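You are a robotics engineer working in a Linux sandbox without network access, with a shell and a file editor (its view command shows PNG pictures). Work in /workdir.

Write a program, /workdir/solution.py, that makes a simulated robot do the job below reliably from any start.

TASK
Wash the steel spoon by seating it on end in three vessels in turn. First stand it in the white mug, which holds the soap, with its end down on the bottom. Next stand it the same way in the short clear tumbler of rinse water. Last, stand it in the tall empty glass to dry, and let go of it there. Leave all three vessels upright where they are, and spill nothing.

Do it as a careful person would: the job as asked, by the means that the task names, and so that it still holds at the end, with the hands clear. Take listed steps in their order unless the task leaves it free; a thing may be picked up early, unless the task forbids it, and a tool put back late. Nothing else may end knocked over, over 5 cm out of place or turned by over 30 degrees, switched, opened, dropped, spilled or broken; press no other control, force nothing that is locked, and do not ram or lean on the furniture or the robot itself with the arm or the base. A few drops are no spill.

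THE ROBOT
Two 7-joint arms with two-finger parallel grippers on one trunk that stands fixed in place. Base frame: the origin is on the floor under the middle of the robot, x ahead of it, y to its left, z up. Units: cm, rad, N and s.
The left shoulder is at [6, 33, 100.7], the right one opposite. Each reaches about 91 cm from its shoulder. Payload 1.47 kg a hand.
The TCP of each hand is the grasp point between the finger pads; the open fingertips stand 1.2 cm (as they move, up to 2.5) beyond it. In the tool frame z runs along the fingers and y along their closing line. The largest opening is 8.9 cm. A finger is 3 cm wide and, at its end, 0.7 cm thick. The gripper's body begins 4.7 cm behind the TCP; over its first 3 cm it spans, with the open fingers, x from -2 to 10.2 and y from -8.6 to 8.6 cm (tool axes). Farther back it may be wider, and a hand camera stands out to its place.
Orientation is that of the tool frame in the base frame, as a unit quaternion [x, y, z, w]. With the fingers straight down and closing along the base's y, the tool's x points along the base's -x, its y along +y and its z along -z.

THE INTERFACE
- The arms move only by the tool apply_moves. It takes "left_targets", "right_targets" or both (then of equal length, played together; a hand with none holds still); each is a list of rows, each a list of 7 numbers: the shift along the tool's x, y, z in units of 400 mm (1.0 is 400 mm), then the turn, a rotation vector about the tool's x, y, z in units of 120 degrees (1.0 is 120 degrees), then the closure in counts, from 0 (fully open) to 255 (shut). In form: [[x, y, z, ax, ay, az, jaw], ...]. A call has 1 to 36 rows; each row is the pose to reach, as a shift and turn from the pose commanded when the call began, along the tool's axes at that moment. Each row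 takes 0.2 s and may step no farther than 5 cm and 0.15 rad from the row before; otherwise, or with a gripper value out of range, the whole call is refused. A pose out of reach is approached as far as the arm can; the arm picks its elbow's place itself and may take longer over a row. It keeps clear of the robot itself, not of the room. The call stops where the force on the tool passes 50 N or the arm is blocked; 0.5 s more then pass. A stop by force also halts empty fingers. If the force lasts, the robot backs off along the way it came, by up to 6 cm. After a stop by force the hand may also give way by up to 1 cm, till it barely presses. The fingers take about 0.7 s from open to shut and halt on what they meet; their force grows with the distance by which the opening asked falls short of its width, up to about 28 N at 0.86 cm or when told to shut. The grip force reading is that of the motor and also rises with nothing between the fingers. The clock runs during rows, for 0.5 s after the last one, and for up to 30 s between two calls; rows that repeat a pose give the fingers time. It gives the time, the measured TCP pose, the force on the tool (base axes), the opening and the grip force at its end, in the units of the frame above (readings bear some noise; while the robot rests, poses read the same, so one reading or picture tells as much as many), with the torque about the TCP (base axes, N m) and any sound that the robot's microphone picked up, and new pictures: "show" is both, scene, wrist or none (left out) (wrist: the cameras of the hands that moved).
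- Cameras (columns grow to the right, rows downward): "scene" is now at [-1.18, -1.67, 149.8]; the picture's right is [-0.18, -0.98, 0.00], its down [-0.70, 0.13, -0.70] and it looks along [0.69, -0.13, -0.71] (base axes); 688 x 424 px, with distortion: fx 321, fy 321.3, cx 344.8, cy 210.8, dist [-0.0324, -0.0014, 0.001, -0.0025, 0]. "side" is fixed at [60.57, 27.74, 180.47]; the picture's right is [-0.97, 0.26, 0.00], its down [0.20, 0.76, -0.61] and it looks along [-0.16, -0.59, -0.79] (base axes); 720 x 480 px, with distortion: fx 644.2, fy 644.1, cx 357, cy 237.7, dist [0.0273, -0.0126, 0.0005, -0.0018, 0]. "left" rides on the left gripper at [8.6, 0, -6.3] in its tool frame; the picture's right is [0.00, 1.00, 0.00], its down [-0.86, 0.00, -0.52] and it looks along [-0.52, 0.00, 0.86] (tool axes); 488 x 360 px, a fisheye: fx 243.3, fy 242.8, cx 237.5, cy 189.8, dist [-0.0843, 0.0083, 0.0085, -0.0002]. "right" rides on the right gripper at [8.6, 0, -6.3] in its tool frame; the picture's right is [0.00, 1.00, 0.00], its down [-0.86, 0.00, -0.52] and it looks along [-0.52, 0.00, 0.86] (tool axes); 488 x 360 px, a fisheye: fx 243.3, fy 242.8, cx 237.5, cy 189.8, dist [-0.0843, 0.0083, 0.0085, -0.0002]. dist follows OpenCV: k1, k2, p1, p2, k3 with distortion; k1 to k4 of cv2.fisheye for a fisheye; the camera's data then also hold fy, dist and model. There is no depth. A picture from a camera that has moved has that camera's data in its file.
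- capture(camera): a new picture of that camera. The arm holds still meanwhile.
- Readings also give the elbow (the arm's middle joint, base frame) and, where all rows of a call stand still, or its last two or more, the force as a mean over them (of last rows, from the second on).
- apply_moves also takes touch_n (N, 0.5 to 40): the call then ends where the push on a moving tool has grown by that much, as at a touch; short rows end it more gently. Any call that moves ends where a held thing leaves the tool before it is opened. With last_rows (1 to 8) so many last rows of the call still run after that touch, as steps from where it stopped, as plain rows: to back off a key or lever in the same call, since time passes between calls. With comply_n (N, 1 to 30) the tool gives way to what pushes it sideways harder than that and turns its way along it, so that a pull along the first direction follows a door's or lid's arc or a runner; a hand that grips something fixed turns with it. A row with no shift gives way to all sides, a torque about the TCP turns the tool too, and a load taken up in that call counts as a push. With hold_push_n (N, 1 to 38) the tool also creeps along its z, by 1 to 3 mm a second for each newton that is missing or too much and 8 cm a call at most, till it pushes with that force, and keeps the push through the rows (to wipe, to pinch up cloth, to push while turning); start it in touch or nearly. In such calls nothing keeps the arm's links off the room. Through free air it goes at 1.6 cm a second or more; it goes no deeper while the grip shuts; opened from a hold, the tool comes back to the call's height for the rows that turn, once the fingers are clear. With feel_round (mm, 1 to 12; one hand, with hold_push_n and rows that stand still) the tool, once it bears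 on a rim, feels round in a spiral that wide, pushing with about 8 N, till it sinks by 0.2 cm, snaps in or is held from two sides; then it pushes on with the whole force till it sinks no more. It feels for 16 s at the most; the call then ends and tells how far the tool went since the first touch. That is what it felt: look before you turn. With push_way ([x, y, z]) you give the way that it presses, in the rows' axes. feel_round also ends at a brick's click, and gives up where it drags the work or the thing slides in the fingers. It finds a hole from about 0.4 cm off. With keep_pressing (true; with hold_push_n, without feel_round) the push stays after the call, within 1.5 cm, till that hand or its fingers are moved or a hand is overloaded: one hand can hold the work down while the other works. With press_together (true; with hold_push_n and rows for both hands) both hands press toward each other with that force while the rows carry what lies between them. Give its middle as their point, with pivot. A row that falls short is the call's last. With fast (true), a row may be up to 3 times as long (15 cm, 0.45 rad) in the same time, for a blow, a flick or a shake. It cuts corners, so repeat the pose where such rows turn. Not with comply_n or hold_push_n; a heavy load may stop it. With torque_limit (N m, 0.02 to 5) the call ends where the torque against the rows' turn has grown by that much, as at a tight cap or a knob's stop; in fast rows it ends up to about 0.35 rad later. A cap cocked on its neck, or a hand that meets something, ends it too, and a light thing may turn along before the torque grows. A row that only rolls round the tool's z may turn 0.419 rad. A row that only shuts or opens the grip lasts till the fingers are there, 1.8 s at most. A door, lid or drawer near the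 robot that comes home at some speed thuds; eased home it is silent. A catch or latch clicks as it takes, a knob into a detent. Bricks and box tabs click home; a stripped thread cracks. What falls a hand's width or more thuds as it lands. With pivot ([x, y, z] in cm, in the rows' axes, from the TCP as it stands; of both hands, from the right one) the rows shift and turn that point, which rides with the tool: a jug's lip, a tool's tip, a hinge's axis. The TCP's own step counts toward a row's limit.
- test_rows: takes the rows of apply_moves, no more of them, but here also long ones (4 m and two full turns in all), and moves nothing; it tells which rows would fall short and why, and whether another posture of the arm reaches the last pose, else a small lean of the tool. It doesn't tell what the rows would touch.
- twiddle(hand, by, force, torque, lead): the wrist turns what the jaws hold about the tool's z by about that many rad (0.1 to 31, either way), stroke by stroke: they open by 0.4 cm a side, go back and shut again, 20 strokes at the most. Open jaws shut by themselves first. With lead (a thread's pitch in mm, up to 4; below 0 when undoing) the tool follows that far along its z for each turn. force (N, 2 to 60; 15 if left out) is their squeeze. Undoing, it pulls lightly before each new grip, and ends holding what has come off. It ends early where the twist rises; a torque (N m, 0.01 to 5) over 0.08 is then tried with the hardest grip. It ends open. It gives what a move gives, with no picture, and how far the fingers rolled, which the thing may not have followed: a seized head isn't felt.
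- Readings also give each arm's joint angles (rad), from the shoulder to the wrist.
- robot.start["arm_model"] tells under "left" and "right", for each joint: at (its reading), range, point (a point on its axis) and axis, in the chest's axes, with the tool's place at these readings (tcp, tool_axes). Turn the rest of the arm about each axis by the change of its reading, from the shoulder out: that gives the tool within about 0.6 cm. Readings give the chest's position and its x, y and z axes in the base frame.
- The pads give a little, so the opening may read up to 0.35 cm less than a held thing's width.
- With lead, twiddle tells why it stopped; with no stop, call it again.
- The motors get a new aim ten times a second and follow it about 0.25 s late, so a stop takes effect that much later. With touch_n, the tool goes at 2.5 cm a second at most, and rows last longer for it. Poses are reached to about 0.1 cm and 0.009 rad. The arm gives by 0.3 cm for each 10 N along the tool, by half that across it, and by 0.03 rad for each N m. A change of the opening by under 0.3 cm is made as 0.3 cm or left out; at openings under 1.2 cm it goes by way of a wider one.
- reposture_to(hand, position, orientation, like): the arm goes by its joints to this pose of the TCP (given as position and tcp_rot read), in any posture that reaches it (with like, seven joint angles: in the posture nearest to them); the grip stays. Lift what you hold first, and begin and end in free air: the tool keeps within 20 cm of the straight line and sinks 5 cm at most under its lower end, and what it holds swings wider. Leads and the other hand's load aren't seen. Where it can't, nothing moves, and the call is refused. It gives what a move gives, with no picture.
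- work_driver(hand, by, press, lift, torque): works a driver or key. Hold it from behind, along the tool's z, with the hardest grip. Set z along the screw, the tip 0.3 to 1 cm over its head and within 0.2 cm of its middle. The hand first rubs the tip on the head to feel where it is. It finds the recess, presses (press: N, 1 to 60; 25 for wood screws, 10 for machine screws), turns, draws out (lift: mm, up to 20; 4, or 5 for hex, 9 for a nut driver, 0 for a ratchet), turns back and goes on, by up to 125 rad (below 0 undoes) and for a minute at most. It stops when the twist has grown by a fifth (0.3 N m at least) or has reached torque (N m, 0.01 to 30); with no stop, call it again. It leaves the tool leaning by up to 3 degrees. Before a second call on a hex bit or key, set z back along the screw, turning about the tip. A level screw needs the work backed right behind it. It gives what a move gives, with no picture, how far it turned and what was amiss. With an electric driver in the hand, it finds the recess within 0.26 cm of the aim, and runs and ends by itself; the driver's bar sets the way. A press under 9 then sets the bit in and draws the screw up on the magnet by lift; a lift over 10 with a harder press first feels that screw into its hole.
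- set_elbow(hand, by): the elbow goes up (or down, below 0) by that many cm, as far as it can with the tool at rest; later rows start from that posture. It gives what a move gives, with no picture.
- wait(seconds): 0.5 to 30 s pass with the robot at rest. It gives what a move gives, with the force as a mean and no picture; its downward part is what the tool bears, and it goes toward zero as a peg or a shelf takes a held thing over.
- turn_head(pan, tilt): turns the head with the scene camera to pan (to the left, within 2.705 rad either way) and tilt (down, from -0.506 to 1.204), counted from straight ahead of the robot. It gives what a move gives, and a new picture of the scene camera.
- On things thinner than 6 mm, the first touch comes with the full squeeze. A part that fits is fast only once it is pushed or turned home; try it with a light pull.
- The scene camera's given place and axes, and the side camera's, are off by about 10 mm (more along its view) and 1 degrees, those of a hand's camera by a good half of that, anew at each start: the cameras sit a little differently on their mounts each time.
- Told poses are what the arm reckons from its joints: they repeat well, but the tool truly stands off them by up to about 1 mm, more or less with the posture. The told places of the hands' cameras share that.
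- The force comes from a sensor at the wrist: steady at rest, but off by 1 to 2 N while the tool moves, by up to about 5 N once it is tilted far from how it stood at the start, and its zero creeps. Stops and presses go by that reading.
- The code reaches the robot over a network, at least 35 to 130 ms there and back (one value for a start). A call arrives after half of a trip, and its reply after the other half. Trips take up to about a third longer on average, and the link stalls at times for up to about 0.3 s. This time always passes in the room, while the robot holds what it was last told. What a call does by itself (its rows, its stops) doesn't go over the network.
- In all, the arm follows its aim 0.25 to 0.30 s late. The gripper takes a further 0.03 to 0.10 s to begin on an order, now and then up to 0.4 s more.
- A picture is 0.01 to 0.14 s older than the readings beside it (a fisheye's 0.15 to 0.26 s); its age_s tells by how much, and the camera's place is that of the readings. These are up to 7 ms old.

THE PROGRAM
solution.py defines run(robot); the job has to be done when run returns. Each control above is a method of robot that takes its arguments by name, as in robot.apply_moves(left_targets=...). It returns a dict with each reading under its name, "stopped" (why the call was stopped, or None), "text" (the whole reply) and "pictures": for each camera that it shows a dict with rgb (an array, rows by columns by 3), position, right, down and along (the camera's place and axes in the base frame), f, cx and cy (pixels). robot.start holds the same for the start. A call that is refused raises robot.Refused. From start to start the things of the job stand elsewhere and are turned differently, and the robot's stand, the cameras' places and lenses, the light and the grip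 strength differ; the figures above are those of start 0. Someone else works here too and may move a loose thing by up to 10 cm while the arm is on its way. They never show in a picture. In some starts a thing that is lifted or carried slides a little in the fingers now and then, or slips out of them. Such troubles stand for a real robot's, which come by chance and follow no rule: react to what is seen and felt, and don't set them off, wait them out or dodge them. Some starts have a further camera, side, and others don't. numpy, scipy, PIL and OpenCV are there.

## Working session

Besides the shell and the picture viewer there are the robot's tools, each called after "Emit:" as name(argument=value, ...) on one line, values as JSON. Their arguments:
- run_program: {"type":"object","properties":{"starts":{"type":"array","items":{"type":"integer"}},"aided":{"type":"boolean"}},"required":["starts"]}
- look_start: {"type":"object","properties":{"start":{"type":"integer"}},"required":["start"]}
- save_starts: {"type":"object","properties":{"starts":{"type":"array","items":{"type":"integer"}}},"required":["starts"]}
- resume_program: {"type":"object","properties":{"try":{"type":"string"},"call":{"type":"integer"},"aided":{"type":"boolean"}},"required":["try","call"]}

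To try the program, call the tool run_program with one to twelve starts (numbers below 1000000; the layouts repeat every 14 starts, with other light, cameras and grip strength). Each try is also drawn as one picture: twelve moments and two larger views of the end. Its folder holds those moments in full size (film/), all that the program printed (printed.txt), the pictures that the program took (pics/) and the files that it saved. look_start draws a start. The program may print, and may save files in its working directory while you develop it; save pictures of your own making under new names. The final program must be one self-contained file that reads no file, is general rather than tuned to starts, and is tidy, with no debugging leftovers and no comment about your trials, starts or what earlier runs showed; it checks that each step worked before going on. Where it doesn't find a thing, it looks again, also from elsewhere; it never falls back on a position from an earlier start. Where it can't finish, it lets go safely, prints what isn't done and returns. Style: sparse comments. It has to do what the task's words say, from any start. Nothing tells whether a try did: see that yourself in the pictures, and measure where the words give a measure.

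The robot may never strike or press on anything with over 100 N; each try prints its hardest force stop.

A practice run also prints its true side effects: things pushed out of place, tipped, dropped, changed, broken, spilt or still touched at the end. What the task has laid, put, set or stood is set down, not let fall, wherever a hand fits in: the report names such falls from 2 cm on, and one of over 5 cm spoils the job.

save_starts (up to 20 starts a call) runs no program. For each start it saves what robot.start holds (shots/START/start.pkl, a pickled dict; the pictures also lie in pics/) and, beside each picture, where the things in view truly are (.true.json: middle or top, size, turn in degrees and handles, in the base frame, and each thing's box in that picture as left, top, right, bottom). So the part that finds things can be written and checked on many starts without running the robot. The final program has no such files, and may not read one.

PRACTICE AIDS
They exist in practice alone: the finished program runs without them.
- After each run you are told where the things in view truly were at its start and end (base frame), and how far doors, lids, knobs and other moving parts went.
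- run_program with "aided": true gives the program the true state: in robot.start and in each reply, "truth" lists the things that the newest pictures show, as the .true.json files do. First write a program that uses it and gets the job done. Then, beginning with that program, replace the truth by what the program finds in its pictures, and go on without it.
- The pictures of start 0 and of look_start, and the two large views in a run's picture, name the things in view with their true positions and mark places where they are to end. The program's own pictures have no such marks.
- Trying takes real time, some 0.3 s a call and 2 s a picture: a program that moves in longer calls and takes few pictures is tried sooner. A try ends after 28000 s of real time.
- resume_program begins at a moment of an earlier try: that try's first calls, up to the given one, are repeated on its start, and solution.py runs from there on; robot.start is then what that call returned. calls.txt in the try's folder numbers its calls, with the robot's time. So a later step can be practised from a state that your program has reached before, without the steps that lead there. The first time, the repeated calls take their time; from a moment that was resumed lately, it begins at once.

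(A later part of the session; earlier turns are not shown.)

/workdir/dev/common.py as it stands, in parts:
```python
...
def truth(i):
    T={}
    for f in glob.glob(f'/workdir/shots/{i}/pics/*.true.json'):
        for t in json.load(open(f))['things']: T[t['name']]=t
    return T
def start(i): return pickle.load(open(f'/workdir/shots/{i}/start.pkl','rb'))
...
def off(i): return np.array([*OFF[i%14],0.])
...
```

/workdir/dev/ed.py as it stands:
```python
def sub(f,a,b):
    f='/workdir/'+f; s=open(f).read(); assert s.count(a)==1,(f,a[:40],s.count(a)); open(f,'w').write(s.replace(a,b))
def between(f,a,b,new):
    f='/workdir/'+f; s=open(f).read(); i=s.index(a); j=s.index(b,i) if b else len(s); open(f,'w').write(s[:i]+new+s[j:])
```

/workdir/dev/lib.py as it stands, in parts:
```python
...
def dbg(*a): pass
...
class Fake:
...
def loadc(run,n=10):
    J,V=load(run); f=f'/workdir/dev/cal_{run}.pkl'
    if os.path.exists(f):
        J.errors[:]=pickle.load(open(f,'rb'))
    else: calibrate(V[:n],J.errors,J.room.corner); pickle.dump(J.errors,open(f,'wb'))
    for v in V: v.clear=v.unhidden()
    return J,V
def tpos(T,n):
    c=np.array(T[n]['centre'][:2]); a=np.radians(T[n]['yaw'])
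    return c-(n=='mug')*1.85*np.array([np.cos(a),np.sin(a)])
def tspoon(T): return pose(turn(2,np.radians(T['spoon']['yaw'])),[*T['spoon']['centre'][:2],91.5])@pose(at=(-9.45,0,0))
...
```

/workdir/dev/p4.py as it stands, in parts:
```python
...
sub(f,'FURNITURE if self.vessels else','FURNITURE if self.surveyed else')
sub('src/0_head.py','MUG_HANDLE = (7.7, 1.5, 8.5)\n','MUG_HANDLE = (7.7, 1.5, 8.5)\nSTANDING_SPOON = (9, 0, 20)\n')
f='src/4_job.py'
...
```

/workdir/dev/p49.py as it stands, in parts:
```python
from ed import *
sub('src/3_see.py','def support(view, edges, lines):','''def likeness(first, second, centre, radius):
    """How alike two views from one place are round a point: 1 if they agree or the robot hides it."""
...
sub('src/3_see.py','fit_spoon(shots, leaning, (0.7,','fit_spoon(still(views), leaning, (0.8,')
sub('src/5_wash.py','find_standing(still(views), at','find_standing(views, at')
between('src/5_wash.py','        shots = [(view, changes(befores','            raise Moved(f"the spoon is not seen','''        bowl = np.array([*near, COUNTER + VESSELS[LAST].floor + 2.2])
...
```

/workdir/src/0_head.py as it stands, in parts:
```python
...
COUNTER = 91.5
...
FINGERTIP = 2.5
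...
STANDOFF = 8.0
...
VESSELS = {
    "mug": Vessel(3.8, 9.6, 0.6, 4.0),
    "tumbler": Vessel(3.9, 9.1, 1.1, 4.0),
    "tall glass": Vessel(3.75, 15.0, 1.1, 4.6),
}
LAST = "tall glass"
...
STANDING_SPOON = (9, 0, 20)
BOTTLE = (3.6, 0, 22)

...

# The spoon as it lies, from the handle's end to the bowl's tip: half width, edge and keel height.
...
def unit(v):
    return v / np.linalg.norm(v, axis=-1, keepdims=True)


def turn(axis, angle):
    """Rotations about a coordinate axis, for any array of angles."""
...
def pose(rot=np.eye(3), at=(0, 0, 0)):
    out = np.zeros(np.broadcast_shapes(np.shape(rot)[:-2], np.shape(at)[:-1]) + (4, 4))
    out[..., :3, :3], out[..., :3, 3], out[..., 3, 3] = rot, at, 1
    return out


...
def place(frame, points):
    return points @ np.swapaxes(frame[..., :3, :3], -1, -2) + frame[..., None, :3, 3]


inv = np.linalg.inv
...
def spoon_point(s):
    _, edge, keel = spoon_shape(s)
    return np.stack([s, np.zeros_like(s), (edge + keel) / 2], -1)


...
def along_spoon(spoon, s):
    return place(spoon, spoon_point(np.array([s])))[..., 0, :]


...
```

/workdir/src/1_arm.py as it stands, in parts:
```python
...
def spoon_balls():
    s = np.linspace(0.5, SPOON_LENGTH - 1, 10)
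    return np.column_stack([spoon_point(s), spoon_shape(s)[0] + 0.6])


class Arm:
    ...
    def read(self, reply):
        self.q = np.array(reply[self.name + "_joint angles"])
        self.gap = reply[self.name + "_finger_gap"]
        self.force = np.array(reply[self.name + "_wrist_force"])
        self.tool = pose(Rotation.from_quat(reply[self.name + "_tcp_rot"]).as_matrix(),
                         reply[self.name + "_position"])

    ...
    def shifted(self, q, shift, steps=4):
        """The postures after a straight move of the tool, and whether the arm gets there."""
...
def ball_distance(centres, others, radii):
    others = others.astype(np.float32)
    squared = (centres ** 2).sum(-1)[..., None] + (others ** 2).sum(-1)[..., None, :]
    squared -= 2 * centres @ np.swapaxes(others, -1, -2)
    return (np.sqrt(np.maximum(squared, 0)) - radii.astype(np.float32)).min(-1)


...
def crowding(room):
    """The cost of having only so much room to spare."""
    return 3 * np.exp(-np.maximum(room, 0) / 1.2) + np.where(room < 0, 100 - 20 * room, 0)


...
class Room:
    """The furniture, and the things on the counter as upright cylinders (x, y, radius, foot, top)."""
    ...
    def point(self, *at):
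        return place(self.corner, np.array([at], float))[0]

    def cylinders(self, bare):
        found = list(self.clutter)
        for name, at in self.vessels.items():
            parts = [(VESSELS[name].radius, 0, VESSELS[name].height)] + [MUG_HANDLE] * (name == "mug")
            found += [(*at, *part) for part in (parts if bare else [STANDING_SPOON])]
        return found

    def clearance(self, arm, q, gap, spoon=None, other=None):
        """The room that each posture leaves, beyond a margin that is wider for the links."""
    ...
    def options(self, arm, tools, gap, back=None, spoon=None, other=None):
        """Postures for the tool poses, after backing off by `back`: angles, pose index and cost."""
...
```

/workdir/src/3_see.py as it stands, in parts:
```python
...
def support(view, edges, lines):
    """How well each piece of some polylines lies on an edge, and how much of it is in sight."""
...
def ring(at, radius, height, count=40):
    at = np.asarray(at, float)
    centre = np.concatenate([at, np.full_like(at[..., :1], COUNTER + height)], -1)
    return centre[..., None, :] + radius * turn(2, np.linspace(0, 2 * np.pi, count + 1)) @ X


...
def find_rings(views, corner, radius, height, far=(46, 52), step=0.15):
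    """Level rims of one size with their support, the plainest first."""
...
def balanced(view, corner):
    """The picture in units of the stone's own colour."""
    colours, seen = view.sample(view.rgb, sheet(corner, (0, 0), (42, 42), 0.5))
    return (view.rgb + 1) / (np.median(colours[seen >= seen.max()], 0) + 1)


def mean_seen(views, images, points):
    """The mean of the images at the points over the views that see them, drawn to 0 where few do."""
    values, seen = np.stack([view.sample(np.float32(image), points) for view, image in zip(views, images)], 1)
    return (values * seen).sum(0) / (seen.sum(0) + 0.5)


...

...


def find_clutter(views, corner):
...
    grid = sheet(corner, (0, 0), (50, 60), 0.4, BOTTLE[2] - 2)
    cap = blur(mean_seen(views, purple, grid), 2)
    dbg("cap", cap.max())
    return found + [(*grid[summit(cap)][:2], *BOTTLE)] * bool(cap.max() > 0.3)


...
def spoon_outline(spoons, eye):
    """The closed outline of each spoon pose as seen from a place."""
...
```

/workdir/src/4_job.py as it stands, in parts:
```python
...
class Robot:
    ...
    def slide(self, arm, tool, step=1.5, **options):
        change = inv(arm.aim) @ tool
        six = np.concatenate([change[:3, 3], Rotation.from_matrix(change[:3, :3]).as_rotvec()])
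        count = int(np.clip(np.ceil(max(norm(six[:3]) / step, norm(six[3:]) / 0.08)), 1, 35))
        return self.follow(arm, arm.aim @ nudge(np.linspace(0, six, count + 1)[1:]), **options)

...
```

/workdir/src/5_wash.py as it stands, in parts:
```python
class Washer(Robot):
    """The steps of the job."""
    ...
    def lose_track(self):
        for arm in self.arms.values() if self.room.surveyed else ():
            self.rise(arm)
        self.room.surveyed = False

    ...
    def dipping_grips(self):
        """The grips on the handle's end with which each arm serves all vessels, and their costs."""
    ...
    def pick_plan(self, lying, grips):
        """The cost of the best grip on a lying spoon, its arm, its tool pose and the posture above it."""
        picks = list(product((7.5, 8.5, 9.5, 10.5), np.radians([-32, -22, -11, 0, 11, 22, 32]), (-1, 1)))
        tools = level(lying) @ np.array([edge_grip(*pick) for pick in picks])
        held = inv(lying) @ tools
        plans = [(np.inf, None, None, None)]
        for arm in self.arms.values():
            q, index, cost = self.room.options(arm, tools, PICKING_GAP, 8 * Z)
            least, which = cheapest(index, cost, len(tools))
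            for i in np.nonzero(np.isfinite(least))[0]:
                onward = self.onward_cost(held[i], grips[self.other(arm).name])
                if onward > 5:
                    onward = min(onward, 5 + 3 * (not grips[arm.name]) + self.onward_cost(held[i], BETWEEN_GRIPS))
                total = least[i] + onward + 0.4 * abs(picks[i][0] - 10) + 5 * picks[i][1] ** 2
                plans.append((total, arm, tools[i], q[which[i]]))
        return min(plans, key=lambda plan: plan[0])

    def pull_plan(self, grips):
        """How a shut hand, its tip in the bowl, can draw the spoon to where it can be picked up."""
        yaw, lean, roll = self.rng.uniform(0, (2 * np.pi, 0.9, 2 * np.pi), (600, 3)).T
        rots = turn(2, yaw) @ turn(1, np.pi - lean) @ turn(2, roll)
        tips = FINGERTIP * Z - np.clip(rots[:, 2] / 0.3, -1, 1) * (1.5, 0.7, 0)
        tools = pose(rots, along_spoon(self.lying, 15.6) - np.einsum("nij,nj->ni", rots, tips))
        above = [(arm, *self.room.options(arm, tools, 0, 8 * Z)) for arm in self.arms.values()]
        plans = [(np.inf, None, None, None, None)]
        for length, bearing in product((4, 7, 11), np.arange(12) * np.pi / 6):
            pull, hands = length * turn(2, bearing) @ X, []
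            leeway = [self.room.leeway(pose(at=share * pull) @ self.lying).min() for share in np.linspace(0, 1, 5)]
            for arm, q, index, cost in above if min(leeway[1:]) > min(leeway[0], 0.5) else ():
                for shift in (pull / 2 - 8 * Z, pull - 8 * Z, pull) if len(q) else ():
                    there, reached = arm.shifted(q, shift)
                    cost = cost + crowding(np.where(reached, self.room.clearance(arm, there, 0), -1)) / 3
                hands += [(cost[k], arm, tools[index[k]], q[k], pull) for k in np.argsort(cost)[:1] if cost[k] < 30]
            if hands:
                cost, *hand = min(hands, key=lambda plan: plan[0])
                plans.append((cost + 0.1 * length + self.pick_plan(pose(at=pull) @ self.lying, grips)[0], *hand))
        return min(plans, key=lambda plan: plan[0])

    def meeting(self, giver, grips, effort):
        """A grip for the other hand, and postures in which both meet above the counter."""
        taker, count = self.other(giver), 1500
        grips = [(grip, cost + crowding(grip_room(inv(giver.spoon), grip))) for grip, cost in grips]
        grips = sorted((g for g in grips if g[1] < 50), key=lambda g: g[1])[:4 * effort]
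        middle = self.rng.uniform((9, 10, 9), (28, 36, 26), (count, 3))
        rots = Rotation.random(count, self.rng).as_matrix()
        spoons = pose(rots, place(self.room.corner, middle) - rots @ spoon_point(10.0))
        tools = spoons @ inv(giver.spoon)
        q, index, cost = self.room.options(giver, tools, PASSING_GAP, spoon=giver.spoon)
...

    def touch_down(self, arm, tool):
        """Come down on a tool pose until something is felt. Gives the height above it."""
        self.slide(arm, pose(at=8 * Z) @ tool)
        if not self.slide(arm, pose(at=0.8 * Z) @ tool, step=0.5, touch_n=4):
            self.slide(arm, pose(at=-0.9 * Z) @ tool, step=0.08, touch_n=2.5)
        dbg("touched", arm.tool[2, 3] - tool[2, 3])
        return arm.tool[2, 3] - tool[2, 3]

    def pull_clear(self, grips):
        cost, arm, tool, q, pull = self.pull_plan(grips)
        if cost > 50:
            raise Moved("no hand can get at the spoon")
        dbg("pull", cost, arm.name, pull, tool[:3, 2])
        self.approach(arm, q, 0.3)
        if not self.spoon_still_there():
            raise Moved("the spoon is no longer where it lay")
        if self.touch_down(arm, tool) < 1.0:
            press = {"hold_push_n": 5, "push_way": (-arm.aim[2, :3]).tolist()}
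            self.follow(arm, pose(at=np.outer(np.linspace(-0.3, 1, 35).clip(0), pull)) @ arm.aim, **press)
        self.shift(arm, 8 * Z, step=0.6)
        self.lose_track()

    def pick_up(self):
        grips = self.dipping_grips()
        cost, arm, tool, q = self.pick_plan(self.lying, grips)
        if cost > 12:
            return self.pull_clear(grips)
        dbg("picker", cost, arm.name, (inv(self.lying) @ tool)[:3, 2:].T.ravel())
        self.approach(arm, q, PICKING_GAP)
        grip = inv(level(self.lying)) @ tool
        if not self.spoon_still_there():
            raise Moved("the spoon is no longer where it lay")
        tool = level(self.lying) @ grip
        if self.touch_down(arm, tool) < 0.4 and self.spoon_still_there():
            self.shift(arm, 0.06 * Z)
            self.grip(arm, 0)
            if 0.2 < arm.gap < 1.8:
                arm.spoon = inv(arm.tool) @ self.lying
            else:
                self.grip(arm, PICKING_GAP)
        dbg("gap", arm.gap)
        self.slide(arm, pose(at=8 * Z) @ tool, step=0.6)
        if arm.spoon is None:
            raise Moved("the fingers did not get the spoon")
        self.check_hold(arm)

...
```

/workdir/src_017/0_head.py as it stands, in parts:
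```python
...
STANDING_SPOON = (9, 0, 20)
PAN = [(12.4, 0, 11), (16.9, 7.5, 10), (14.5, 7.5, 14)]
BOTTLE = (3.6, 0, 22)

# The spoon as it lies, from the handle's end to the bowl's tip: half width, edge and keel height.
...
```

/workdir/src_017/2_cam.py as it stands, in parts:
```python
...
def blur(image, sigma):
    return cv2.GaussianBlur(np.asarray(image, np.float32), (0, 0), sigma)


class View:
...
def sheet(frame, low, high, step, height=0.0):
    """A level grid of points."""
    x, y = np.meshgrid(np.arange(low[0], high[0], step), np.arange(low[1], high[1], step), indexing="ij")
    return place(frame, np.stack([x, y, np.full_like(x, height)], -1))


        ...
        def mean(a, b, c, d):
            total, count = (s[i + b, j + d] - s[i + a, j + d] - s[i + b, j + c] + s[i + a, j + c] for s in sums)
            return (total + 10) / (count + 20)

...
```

View /workdir/dev/m0.png

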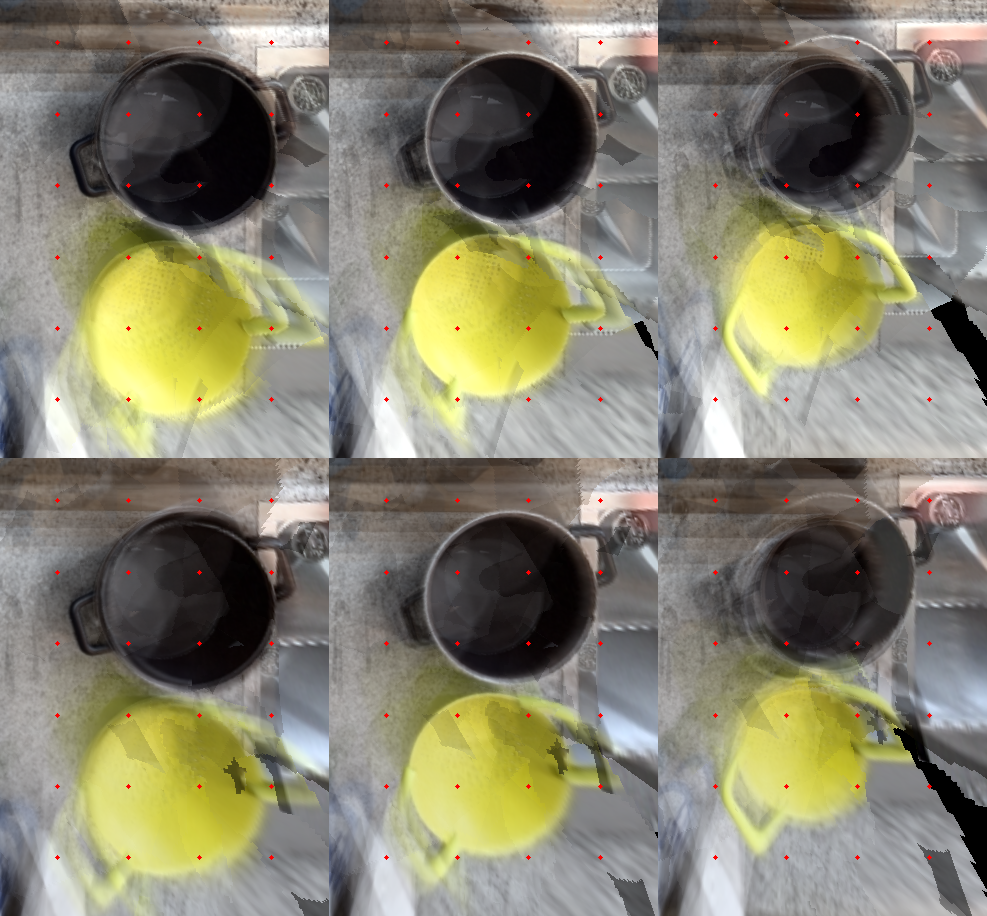

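```bash
cd /workdir/dev; cat > p51.py <<'E'
from ed import *
sub('src/0_head.py','''PAN = [(12.4, 0, 11), (16.9, 7.5, 10), (14.5, 7.5, 14)]
BOTTLE = (3.6, 0, 22)
''','''BOTTLE = (3.6, 0, 22)

# A pan's body, and the bars of its handles: how far out, half their length and how high.
Pan = namedtuple("Pan", "body reach half height")
POT = Pan((12.4, 0, 10.8), 15.8, 3.1, 8.7)
COLANDER = Pan((12.0, 0, 11), 12.8, 5.0, 13.2)
''')
between('src/3_see.py','def find_clutter(','    grid = sheet(corner, (0, 0), (50, 60)','''def pan_cylinders(views, colours, at):
    """The black pot or the yellow colander at a rim, with its handles."""
    black = [green < 0.4 for _, green, _ in colours]
    yellow = [blue < 0.7 * green for _, green, blue in colours]
    pan, mask = max((POT, black), (COLANDER, yellow),
                    key=lambda kind: mean_seen(views, kind[1], ring([at], 10, 10)).mean())
    bar = np.linspace((pan.reach, -pan.half, pan.height), (pan.reach, pan.half, pan.height), 15)
    frames = pose(turn(2, np.arange(120) * np.pi / 60), (*at, COUNTER))
    best = np.argmax(mean_seen(views, mask, place(frames, bar)).reshape(2, 60, -1).mean((0, 2)))
    loops = place(frames[best::60], np.array([(pan.reach - 1.6, side * (pan.half - 1), 0) for side in (-1, 0, 1)]))
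    dbg("pan", pan is POT, at, 3 * best)
    return [(*at, *pan.body)] + [(x, y, 2.7, 7.5, pan.height + 1) for x, y, _ in loops.reshape(-1, 3)]


def find_clutter(views, corner):
    """Cylinders round the pot, the colander and the purple-capped bottle."""
    colours = [np.moveaxis(blur(balanced(view, corner), 1), -1, 0) for view in views]
    found = [part for at, score in find_rings(views, corner, 11.8, 10.6, (60, 80), 0.25)[:2] if score > 0.3
             for part in pan_cylinders(views, colours, at)]
    purple = [np.minimum(red, blue) > 1.25 * green + 0.04 for red, green, blue in colours]
''')
E
python3 p51.py; cat > e55.py <<'E'
from lib import *; import lib,sys
for f in sorted(glob.glob('/workdir/runs/017_*/log.pkl')+glob.glob('/workdir/runs/008_*/log.pkl')):
    run=f.split('/')[-2]; J,V=loadc(run); n=[x[0] for x in J.notes if x[1]=='survey'][0]; out=[]
    lib.dbg=lambda *a: out.append(str(a[2].round(2)[:3]) if a[0]=='rings' else f'{"pot" if a[1] else "col"} {(a[2]-J.room.corner[:2,3]).round(1)} {a[3]}' if a[0]=='pan' else '')
    find_clutter([v for v in V if v.n<=n],J.room.corner); print(run,*sorted(out),flush=True)
E
timeout 550 python3 e55.py
```

```text
008_start20  [0.67 0.52 0.1 ] col [38.6 54.6] 123 pot [13.2 57. ] 87
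008_start21  [0.65 0.46 0.11] col [38.9 54.3] 120 pot [13.2 57. ] 84
008_start22  [0.72 0.54 0.1 ] col [38.8 54.7] 120 pot [13.3 57.1] 96
008_start23  [0.7  0.57 0.12] col [38.8 54.5] 123 pot [13.2 57. ] 84
008_start24  [0.67 0.54 0.09] col [38.7 54.8] 123 pot [13.1 57.2] 96
008_start25  [0.72 0.53 0.12] col [38.5 54.8] 120 pot [13.3 57. ] 93
008_start26  [0.64 0.45 0.12] col [38.8 54.5] 123 pot [13.2 57. ] 90
008_start27  [0.71 0.57 0.09] col [38.6 54.9] 120 pot [13.1 57.2] 45
017_start28  [0.75 0.52 0.12] col [38.8 54.6] 123 pot [13.2 57. ] 90
017_start29  [0.64 0.54 0.14] col [38.6 54.8] 123 pot [13.2 57.2] 102
017_start30  [0.7  0.53 0.22] col [39.  54.2] 117 pot [13.2 57. ] 99
017_start31  [0.69 0.6  0.08] col [38. 55.] 51 pot [13.2 57. ] 84
017_start32  [0.69 0.53 0.12] col [38.3 55. ] 123 pot [13.2 57.2] 99
017_start33  [0.69 0.47 0.08] col [38.6 54.8] 123 pot [13.1 57.1] 90
017_start34  [0.71 0.6  0.02] col [39.  54.4] 120 pot [13.3 57. ] 99
017_start35  [0.65 0.56 0.12] col [38.4 55. ] 33 pot [13.4 57. ] 93
017_start36  [0.67 0.56 0.08] col [38.2 55.1] 30 pot [13.  57.2] 102
017_start37  [0.66 0.58 0.11] col [38.5 55. ] 117 pot [13.2 57.4] 108
017_start38  [0.67 0.6  0.1 ] col [38.2 55.1] 123 pot [13.1 57. ] 96
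017_start39  [0.69 0.48 0.07] col [38.6 54.6] 120 pot [13. 57.] 57
```

```bash
cd /workdir/dev; cat > e56.py <<'E'
from lib import *
import sys
rows=[]
for run in ['017_start%d'%i for i in (28,30,31,33,35,36,39)]+['008_start27']:
    J,V=loadc(run); n=[x[0] for x in J.notes if x[1]=='survey'][0]; views=[v for v in V if v.n<=n]; corner=J.room.corner
    colours = [np.moveaxis(blur(balanced(view, corner), 1), -1, 0) for view in views]
    black = [green < 0.6 for _, green, _ in colours]; yellow = [blue < 0.7 * green for _, green, blue in colours]
    ats=sorted([a for a,s in find_rings(views, corner, 11.8, 10.6, (60, 80), 0.25)[:2]],key=lambda a:a[0]); row=[]
    for at,pan,mask,true in zip(ats,(POT,COLANDER),(black,yellow),(107,122)):
        frames = pose(turn(2, np.arange(120) * np.pi / 60), (*at, COUNTER))
        bar=lambda d: place(frames,np.linspace((pan.reach+d, -pan.half, pan.height), (pan.reach+d, pan.half, pan.height), 12))
        m=mean_seen(views,mask,bar(0)); c=m-np.maximum(mean_seen(views,mask,bar(1.7)),mean_seen(views,mask,bar(-1.7)))
        al,se=np.concatenate([support(v,v.edges,bar(d)) for v in views for d in (-.7,.7)],-1); e=(al*se).sum(1)/(se.sum(1)+20)
        im=np.full((120,600,3),255,np.uint8)
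        for t in (true,true+180): cv2.line(im,(int(t/3*5),0),(int(t/3*5),119),(150,150,150))
        for y,col in ((m,(0,0,255)),(c,(0,150,0)),(e,(255,0,0))): cv2.polylines(im,[np.int32(np.c_[np.arange(120)*5,90-85*y])],False,col)
        im[-1]=0; im[:,-1]=0; row.append(im)
    rows.append(np.hstack(row))
cv2.imwrite('m0.png',np.vstack(rows))
E
python3 e56.py
```

```text
Traceback (most recent call last):
  File "/workdir/dev/e56.py", line 16, in <module>
    for y,col in ((m,(0,0,255)),(c,(0,150,0)),(e,(255,0,0))): cv2.polylines(im,[np.int32(np.c_[np.arange(120)*5,90-85*y])],False,col)
                                                              ~~~~~~~~~~~~~^^^^^^^^^^^^^^^^^^^^^^^^^^^^^^^^^^^^^^^^^^^^^^^^^^^^^^^^^^
cv2.error: OpenCV(4.12.0) /io/opencv/modules/imgproc/src/drawing.cpp:2458: error: (-215:Assertion failed) p.checkVector(2, CV_32S) >= 0 in function 'polylines'
```

View /workdir/dev/m0.png

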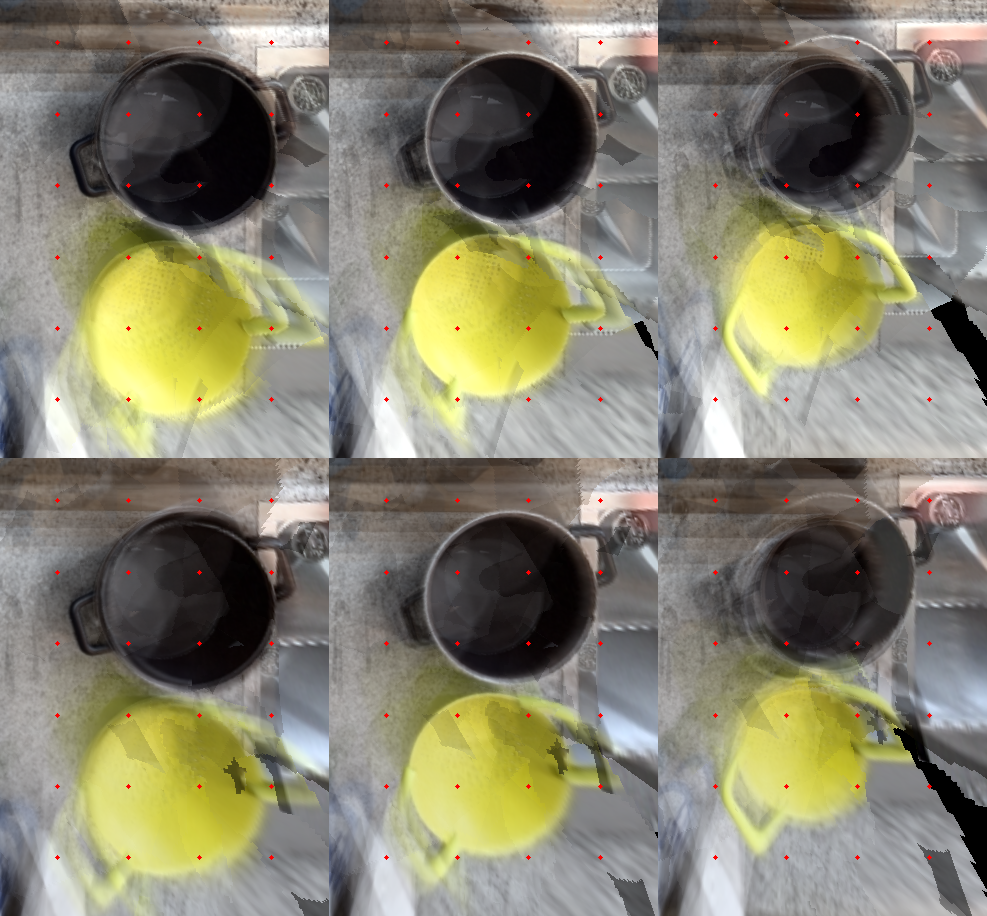

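```bash
cd /workdir/dev; sed -i 's/((m,(0,0,255)),(c,(0,150,0))/((m.mean(1),(0,0,255)),(c.mean(1),(0,150,0))/' e56.py; python3 e56.py
```

```text
(no output)
```

View /workdir/dev/m0.png

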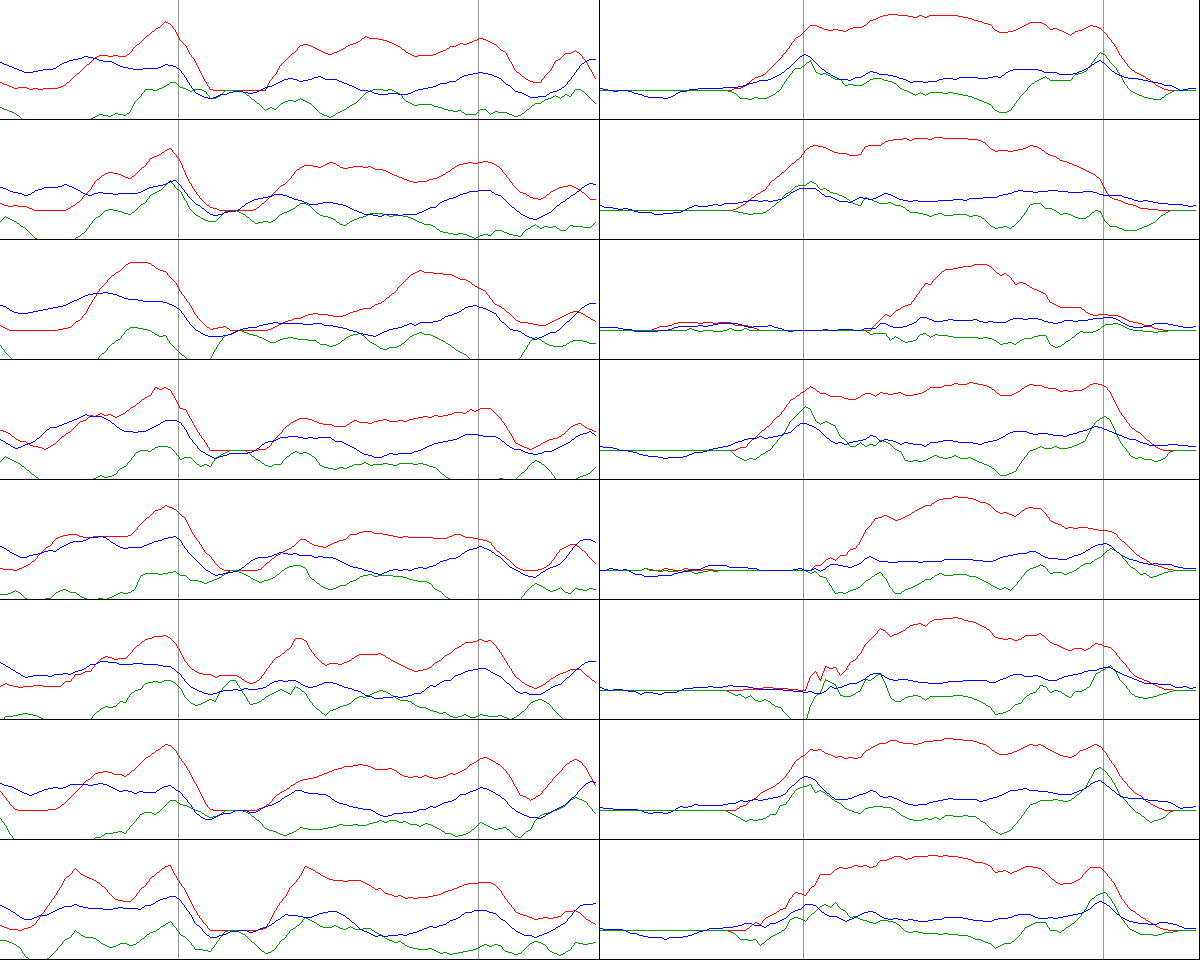

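```bash
cd /workdir/dev; cat > e57.py <<'E'
from lib import *
from scipy.optimize import differential_evolution
D=[]
for run in ['017_start%d'%i for i in (28,30,31,33,35,36,39)]+['008_start27']:
    J,V=loadc(run); n=[x[0] for x in J.notes if x[1]=='survey'][0]; views=[v for v in V if v.n<=n]; corner=J.room.corner
    for v in views: v.T=None
    D.append((views,sorted([a for a,s in find_rings(views, corner, 11.8, 10.6, (60, 80), 0.25)[:2]],key=lambda a:a[0]))); del J,V
def score(views,at,ang,p):
    root,knee,w=np.array(p[:3]),np.array(p[3:6]),p[6]; f=[1,-1,1]
    frames=pose(turn(2,ang),(*at,COUNTER)); L=[]
    for a,b in ((root,knee),(knee,knee*f),(knee*f,root*f)):
        L+=[np.linspace(a,b,7)[1:-1]+d*unit(np.cross(b-a,Z)) for d in (-w,w)]
    al,se=np.concatenate([support(v,v.edges,place(frames,l)) for v in views for l in L],-1); return (al*se).sum(1)/(se.sum(1)+20)
for k,true,B in ((0,287,[(12,12),(3,6),(8.7,8.7),(14.5,16.5),(2,5),(8.7,8.7),(.4,1)]),(1,301,[(9,12),(4,7),(9.5,11),(11,14),(3,6),(12,14),(.4,1)])):
    r=differential_evolution(lambda p:-np.mean([score(v,a[k],np.radians([true]),p)[0] for v,a in D[::2]]),B,maxiter=14,popsize=8,seed=0,polish=False); print(r.x,r.fun)
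    for v,a in D:
        s=score(v,a[k],np.arange(180)*np.pi/90,r.x); m=s.reshape(2,90).mean(0); b=m.argmax(); print(2*b,m[b].round(2),np.roll(m,-b)[10:-10].max().round(2),'|',2*s.argmax(),s.max().round(2))
E
timeout 570 python3 e57.py
```

```text
[12.    4.57  8.7  14.9   3.7   8.7   0.63] -0.5247971415519714
106 0.38 0.14 | 288 0.51
108 0.39 0.09 | 288 0.5
108 0.39 0.19 | 288 0.56
106 0.39 0.12 | 292 0.52
106 0.39 0.13 | 292 0.53
108 0.4 0.1 | 288 0.54
108 0.38 0.12 | 288 0.53
108 0.4 0.11 | 288 0.55
[ 9.31  6.91  9.79 12.68  4.94 12.18  0.41] -0.5246932506561279
122 0.49 0.23 | 302 0.57
124 0.41 0.23 | 306 0.51
116 0.31 0.22 | 302 0.49
122 0.4 0.16 | 304 0.52
120 0.35 0.16 | 300 0.5
118 0.39 0.18 | 300 0.47
120 0.49 0.19 | 300 0.55
122 0.44 0.23 | 302 0.53
```

```bash
cd /workdir/dev; cat > p52.py <<'E'
from ed import *
between('src/0_head.py',"# A pan's body","\n# The spoon as it lies",'''# A pan has two loop handles. Their arms run from the root to the knee; three cylinders cover each.
Pan = namedtuple("Pan", "body root knee thickness cover")
PANS = [Pan((12.4, 0, 10.8), (12.0, 4.6, 8.7), (14.9, 3.7, 8.7), 1.3, (2.8, 7.8, 9.6)),
        Pan((12.0, 0, 11.0), (9.3, 6.9, 9.8), (12.7, 4.9, 12.2), 0.8, (2.8, 9.0, 14.2))]
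''')
between('src/3_see.py','def pan_cylinders(','    grid = sheet(corner, (0, 0), (50, 60)','''def fit_pan(views, at, pan):
    """The support for a pan's handles at their best bearing, and the cylinders round it."""
    frames = pose(turn(2, np.arange(180) * np.pi / 90), (*at, COUNTER))
    loop = np.array([pan.root, pan.knee, pan.knee, pan.root])
    loop[2:, 1] *= -1
    lines = [np.linspace(a, b, 7)[1:-1] + side * pan.thickness * unit(np.cross(b - a, Z))
             for a, b in zip(loop, loop[1:]) for side in (-0.5, 0.5)]
    along, seen = np.concatenate([support(view, view.edges, place(frames, line))
                                  for view, line in product(views, lines)], -1)
    score = ((along * seen).sum(1) / (seen.sum(1) + 20)).reshape(2, 90).mean(0)
    middles = np.linspace(loop[1] - (1.2, 1, 0), loop[2] - (1.2, -1, 0), 3)
    handles = place(frames[score.argmax()::90], middles).reshape(-1, 3)
    dbg("pan", pan is PANS[0], at, (2 * int(score.argmax()), round(float(score.max()), 2)))
    return score.max(), [(*at, *pan.body)] + [(x, y, *pan.cover) for x, y, _ in handles]


def find_clutter(views, corner):
    """Cylinders round the pot, the colander and the purple-capped bottle."""
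    found, purple = [], []
    for at, score in find_rings(views, corner, 11.8, 10.6, (60, 80), 0.25)[:2]:
        if score > 0.3:
            found += max(fit_pan(views, at, pan) for pan in PANS)[1]
    for view in views:
        red, green, blue = np.moveaxis(blur(balanced(view, corner), 1), -1, 0)
        purple.append(np.minimum(red, blue) > 1.25 * green + 0.04)
''')
E
python3 p52.py; (timeout 550 python3 e55.py | sed 's/\[[^]]*\]//g' > e55.out &)
cat > mk.py <<'E'
from lib import *
def mk(i):
    W=Washer(Fake(start(i))); T=truth(i%14)
    R=W.room=Room(pose(at=off(i)+[42,-38,91.5])); R.vessels={v:tpos(T,v) for v in VESSELS}; R.surveyed=True
    R.clutter=[(*R.point(39.2,10,0)[:2],*BOTTLE)]
    for (x,y,a),pan in zip(((13.2,57.2,107),(38.6,54.7,121)),PANS):
        at=R.point(x,y,0); R.clutter.append((*at[:2],*pan.body))
        for s,t in product((0,180),(-1,0,1)): R.clutter.append((*(at+turn(2,np.radians(a+s))@[pan.knee[0]-1.2,t*(pan.knee[1]-1),0])[:2],*pan.cover))
    W.T=T; W.lying=tspoon(T); return W
def moved(W,rng):
    T=W.T; R=W.room; B=spoon_balls(); a=np.radians(T['mug']['yaw'])
    things=np.array([(*R.vessels['mug'],4),(*(R.vessels['mug']+5.5*np.array([np.cos(a),np.sin(a)])),1.5),(*R.vessels['tumbler'],3.6),(*R.vessels[LAST],3.2),(*R.point(13.2,57.4,0)[:2],12),(*R.point(38.4,54.6,0)[:2],9),(*R.point(39.2,10,0)[:2],3.4)])
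    while True:
        d=rng.uniform(5,10)*turn(2,rng.uniform(0,7))@X; L=pose(at=d)@tspoon(T)@pose(turn(2,rng.normal()*.2),9.45*X)@pose(at=-9.45*X)
        P=place(L,B[:,:3]); loc=place(inv(R.corner),P)
        if (ball_distance(P[:,:2],things[:,:2],things[:,2])-B[:,3]).min()>-.4 and loc[:,0].min()>1.5 and loc[:,0].max()<44 and loc[:,1].min()>2: return d,L
E
cat > e58.py <<'E'
from mk import *; import sys
N=int(sys.argv[1])
for i in map(int,sys.argv[2:]):
    W=mk(i); G=W.dipping_grips(); rng=np.random.default_rng(i); t=time.time(); n=[0,0]; bad=[]
    for k in range(N):
        d,W.lying=moved(W,rng); c=W.pick_plan(W.lying,G)[0]
        if c<=12: n[0]+=1; continue
        p=W.pull_plan(G)
        if p[0]<50: n[1]+=1
        else: bad.append((k,d[:2].round().tolist(),round(float(c))if c<1e3 else 'inf'))
    print(i,'pick/pull',n,'bad',bad,'%.0fs'%(time.time()-t),flush=True)
E
export OMP_NUM_THREADS=1 OPENBLAS_NUM_THREADS=1; (timeout 560 python3 e58.py 16 0 1 2 3 4 5 6 > a.out &) ; timeout 560 python3 e58.py 16 7 8 9 10 11 12 13 > b.out; while pgrep -f "e58.py 16" >/dev/null; do sleep 2; done; cat e55.out a.out b.out
```

```text
008_start20   col  (162, 0.15) col  (120, 0.47) pot  (106, 0.4) pot  (68, 0.19)
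008_start21   col  (96, 0.16) col  (124, 0.41) pot  (106, 0.42) pot  (28, 0.21)
008_start22   col  (176, 0.17) col  (118, 0.4) pot  (106, 0.41) pot  (28, 0.19)
008_start23   col  (170, 0.15) col  (122, 0.43) pot  (106, 0.39) pot  (26, 0.21)
008_start24   col  (176, 0.18) col  (122, 0.42) pot  (108, 0.4) pot  (28, 0.22)
008_start25   col  (20, 0.16) col  (120, 0.48) pot  (106, 0.41) pot  (28, 0.17)
008_start26   col  (8, 0.16) col  (124, 0.39) pot  (106, 0.41) pot  (28, 0.23)
008_start27   col  (94, 0.16) col  (122, 0.44) pot  (108, 0.4) pot  (30, 0.21)
017_start28   col  (178, 0.17) col  (122, 0.49) pot  (106, 0.38) pot  (28, 0.19)
017_start29   col  (2, 0.16) col  (120, 0.45) pot  (106, 0.4) pot  (30, 0.22)
017_start30   col  (176, 0.18) col  (124, 0.41) pot  (108, 0.39) pot  (50, 0.22)
017_start31   col  (54, 0.18) col  (118, 0.31) pot  (108, 0.38) pot  (32, 0.25)
017_start32   col  (152, 0.16) col  (120, 0.4) pot  (108, 0.41) pot  (50, 0.2)
017_start33   col  (178, 0.15) col  (122, 0.4) pot  (106, 0.4) pot  (26, 0.21)
017_start34   col  (178, 0.17) col  (120, 0.35) pot  (106, 0.37) pot  (34, 0.17)
017_start35   col  (24, 0.17) col  (120, 0.36) pot  (106, 0.4) pot  (56, 0.22)
017_start36   col  (24, 0.16) col  (120, 0.39) pot  (108, 0.4) pot  (30, 0.24)
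017_start37   col  (158, 0.16) col  (118, 0.43) pot  (106, 0.39) pot  (30, 0.2)
017_start38   col  (156, 0.18) col  (126, 0.37) pot  (108, 0.37) pot  (30, 0.23)
017_start39   col  (50, 0.15) col  (120, 0.49) pot  (108, 0.38) pot  (68, 0.18)
0 pick/pull [14, 2] bad [] 21s
1 pick/pull [11, 5] bad [] 52s
2 pick/pull [10, 5] bad [(8, [6.0, 6.0], 'inf')] 51s
3 pick/pull [7, 9] bad [] 9s
4 pick/pull [16, 0] bad [] 8s
5 pick/pull [11, 4] bad [(10, [1.0, 7.0], 'inf')] 40s
6 pick/pull [8, 6] bad [(7, [1.0, 5.0], 'inf'), (9, [5.0, 8.0], 'inf')] 73s
7 pick/pull [11, 4] bad [(10, [-1.0, 7.0], 'inf')] 64s
8 pick/pull [7, 4] bad [(3, [-1.0, 7.0], 'inf'), (4, [1.0, 6.0], 'inf'), (8, [0.0, 8.0], 'inf'), (12, [7.0, 7.0], 'inf'), (14, [-3.0, 7.0], 'inf')] 46s
9 pick/pull [11, 3] bad [(7, [2.0, 9.0], 'inf'), (13, [0.0, 9.0], 'inf')] 24s
10 pick/pull [3, 9] bad [(0, [1.0, 10.0], 'inf'), (5, [-5.0, 8.0], 'inf'), (7, [-6.0, 6.0], 'inf'), (9, [-2.0, 8.0], 'inf')] 25s
11 pick/pull [14, 2] bad [] 36s
12 pick/pull [10, 4] bad [(4, [-1.0, 5.0], 'inf'), (15, [0.0, 6.0], 'inf')] 41s
13 pick/pull [10, 6] bad [] 47s
```

```bash
cd /workdir/dev; cat >> mk.py <<'E'
def draw(W,txt='',S=5,pull=None):
    R=W.room; im=np.full((56*S,64*S,3),255,np.uint8); px=lambda p:(int((64-(p[1]-R.corner[1,3]))*S),int((52-(p[0]-R.corner[0,3]))*S))
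    for c in R.cylinders(True): cv2.circle(im,px(c),int(c[2]*S),(0,0,0) if c[3]==0 else (170,170,170),1)
    cv2.polylines(im,[np.int32([px(p) for p in spoon_outline(W.lying[None],np.array([60,0,500.]))[0]])],True,(0,0,255)); cv2.line(im,(0,52*S),(64*S,52*S),0)
    if pull is not None: cv2.arrowedLine(im,px(pull[0]),px(pull[0]+pull[1]),(255,0,0))
    cv2.putText(im,txt,(3,55*S),0,.45,(0,120,0)); im[:,-1]=0; return im
def sheet_of(ims,n=5):
    ims=ims+[ims[0]*0]*(-len(ims)%n); cv2.imwrite('m0.png',np.vstack([np.hstack(ims[i:i+n]) for i in range(0,len(ims),n)]))
E
cat > e59.py <<'E'
from mk import *; import re
ims=[]
for l in open('a.out').read().split('\n')+open('b.out').read().split('\n'):
    ks=[int(x) for x in re.findall(r'\((\d+), \[',l)]
    if not ks: continue
    i=int(l.split()[0]); W=mk(i); rng=np.random.default_rng(i)
    for k in range(16):
        d,W.lying=moved(W,rng)
        if k not in ks: continue
        yaw, lean, roll = W.rng.uniform(0, (2 * np.pi, 1.1, 2 * np.pi), (1000, 3)).T
        rots = turn(2, yaw) @ turn(1, np.pi - lean) @ turn(2, roll)
        tips = FINGERTIP * Z - np.clip(rots[:, 2] / 0.3, -1, 1) * (1.5, 0.7, 0); out=[]
        for s in (15.6,2.):
            tools = pose(rots, along_spoon(W.lying, s) - np.einsum("nij,nj->ni", rots, tips))
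            out.append([sum(len(set(W.room.options(a,tools,0,b)[1])) for a in W.arms.values()) for b in (8*Z,-8*rots[:,:,2])])
        ims.append(draw(W,f'{i}/{k} bowl {out[0]} end {out[1]}',4))
sheet_of(ims,6)
E
python3 e59.py
```

```text
(no output)
```

View /workdir/dev/m0.png

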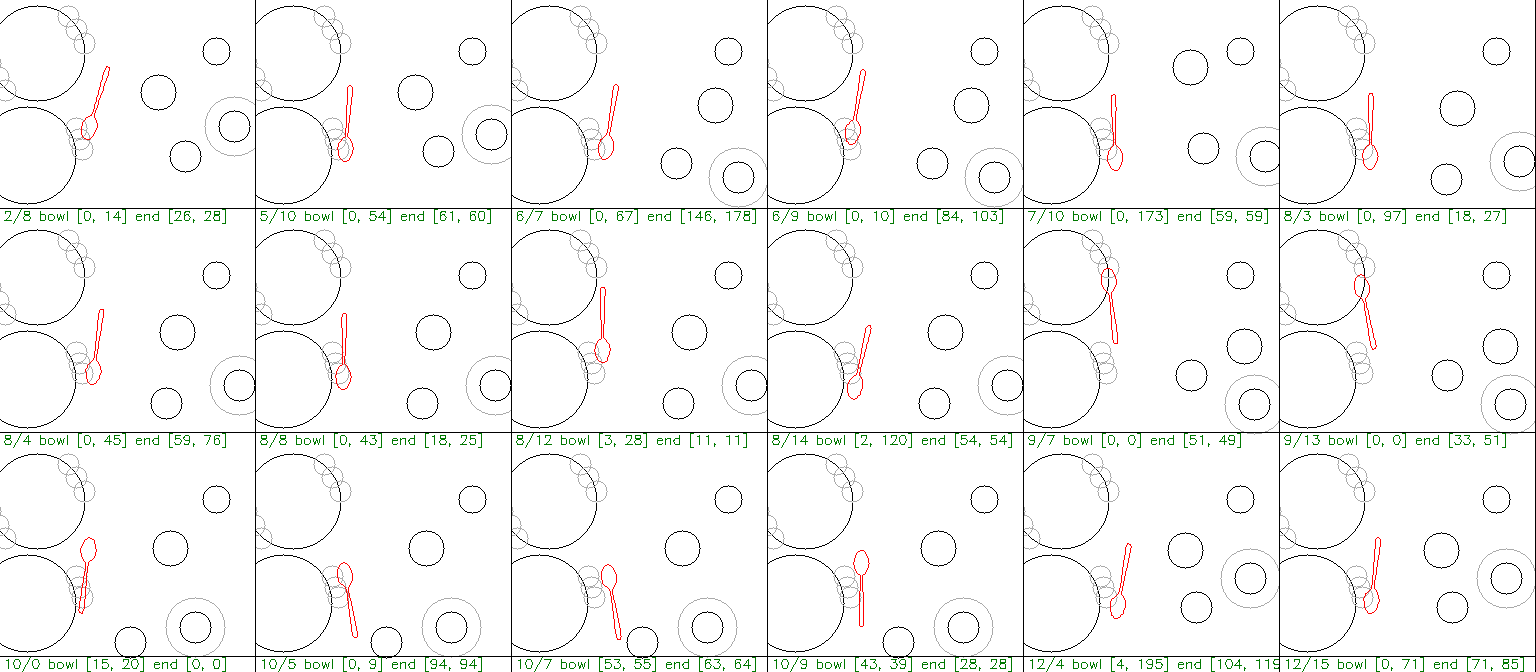

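```bash
cd /workdir/dev; cat > p53.py <<'E'
from ed import *
between('src/5_wash.py','    def pull_plan(','    def meeting(','''    def pull_plan(self, grips):
        """How a fingertip in the bowl, or on the handle's end, can draw the spoon to a freer place."""
        yaw, lean, roll = self.rng.uniform(0, (2 * np.pi, 0.95, 2 * np.pi), (2000, 3)).T
        rots, s = turn(2, yaw) @ turn(1, np.pi - lean) @ turn(2, roll), np.resize([15.6, 15.6, 2.0], len(yaw))
        tips = FINGERTIP * Z - np.clip(rots[:, 2] / 0.3, -1, 1) * (1.5, 0.7, 0)
        tools = pose(rots, place(self.lying, spoon_point(s)) - np.einsum("nij,nj->ni", rots, tips))
        ready = []
        for arm in self.arms.values():
            q, index, cost = self.room.options(arm, tools, 0, -STANDOFF * rots[..., 2])
            cost += ((s < 10) * (5 + 4 * np.abs(rots[:, 2, 1])))[index]
            best = np.argsort(cost)[:300]
            ready.append((arm, q[best], index[best], cost[best]))
        plans = [(np.inf, None, None, None, None)]
        for length, bearing in product((4, 7, 11, 15), np.arange(12) * np.pi / 6):
            pull, hands = length * turn(2, bearing) @ X, []
            leeway = [self.room.leeway(pose(at=share * pull) @ self.lying).min() for share in np.linspace(0, 1, 7)]
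            for arm, q, index, cost in ready if min(leeway[1:]) > min(leeway[0] - 0.3, 0.5) else ():
                down = STANDOFF * rots[index, :, 2]
                for shift in (down + pull / 3, down + 2 * pull / 3, down + pull, pull) if len(q) else ():
                    there, reached = arm.shifted(q, shift)
                    cost = cost + crowding(np.where(reached, self.room.clearance(arm, there, 0), -1)) / 4
                hands += [(cost[k], arm, tools[index[k]], q[k], pull) for k in np.argsort(cost)[:1] if cost[k] < 25]
            if hands:
                cost, *hand = min(hands, key=lambda plan: plan[0])
                pulled = pose(at=pull) @ self.lying
                cost += min(self.pick_plan(pulled, grips)[0], 30 - self.room.leeway(pulled).mean())
                plans.append((cost + 0.1 * length, *hand))
        return min(plans, key=lambda plan: plan[0])

''')
sub('src/5_wash.py','''    def touch_down(self, arm, tool):
        """Come down on a tool pose until something is felt. Gives the height above it."""
        self.slide(arm, pose(at=8 * Z) @ tool)''','''    def touch_down(self, arm, tool, back):
        """Come down on a tool pose until something is felt. Gives the height above it."""
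        self.slide(arm, pose(at=back) @ tool)''')
sub('src/5_wash.py','''        if self.touch_down(arm, tool) < 1.0:''','''        back = -STANDOFF * tool[:3, 2]
        if self.touch_down(arm, tool, back) < 1.0:''')
sub('src/5_wash.py','''        self.shift(arm, 8 * Z, step=0.6)
        self.lose_track()''','''        self.shift(arm, Z, step=0.3)
        self.shift(arm, back - Z, step=0.6)
        self.lose_track()''')
sub('src/5_wash.py','self.touch_down(arm, tool) < 0.4','self.touch_down(arm, tool, STANDOFF * Z) < 0.4')
sub('src/5_wash.py','self.slide(arm, pose(at=8 * Z) @ tool, step=0.6)','self.slide(arm, pose(at=STANDOFF * Z) @ tool, step=0.6)')
sub('src/5_wash.py','PICKING_GAP, 8 * Z)','PICKING_GAP, STANDOFF * Z)')
E
python3 p53.py; cat > e58.py <<'E'
from mk import *; import sys
N=int(sys.argv[1])
for i in map(int,sys.argv[2:]):
    W=mk(i); G=W.dipping_grips(); rng=np.random.default_rng(i); t=time.time(); out=[]
    for k in range(N):
        d,W.lying=moved(W,rng); s=''
        for _ in range(4):
            if W.pick_plan(W.lying,G)[0]<=12: break
            p=W.pull_plan(G)
            if p[0]>50: s+='X%d'%k; break
            s+='b' if (inv(W.lying)@p[2])[0,3]>9 else 'e'; W.lying=pose(at=p[4])@W.lying
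        else: s+='X%d'%k
        out.append(s or '.')
    print(i,*out,'%.0fs'%(time.time()-t),flush=True)
E
export OMP_NUM_THREADS=1 OPENBLAS_NUM_THREADS=1; (timeout 570 python3 e58.py 16 0 1 2 3 4 5 6 > a.out &) ; timeout 570 python3 e58.py 16 7 8 9 10 11 12 13 > b.out; cat a.out b.out
```

```text
0 . . . . . b . . . . b . . . . . 18s
1 . b . . . b . b . b . . . . . b 38s
2 b . . . . b b . b . . b . . . b 51s
3 . b . . b . . . b b b . b b b b 14s
4 . . . . . . . . . . . . . . . . 8s
5 b . . . . . . . b . b b . b . . 39s
6 b . b . . . . b b b b . b b . . 92s
7 . b . b . . . . . b b . . b . . 44s
8 . . . b b b b b b . . . b b b . 49s
9 b . . . b . . e . . b . . e . . 48s
10 b b b b . b b bb b bb b b b . b . 70s
11 . . . . . . b . . . . . b . . . 25s
12 . b . . b . b . . . . . . b b b 50s
13 . . . b . . b . b . b . b b . . 57s
```

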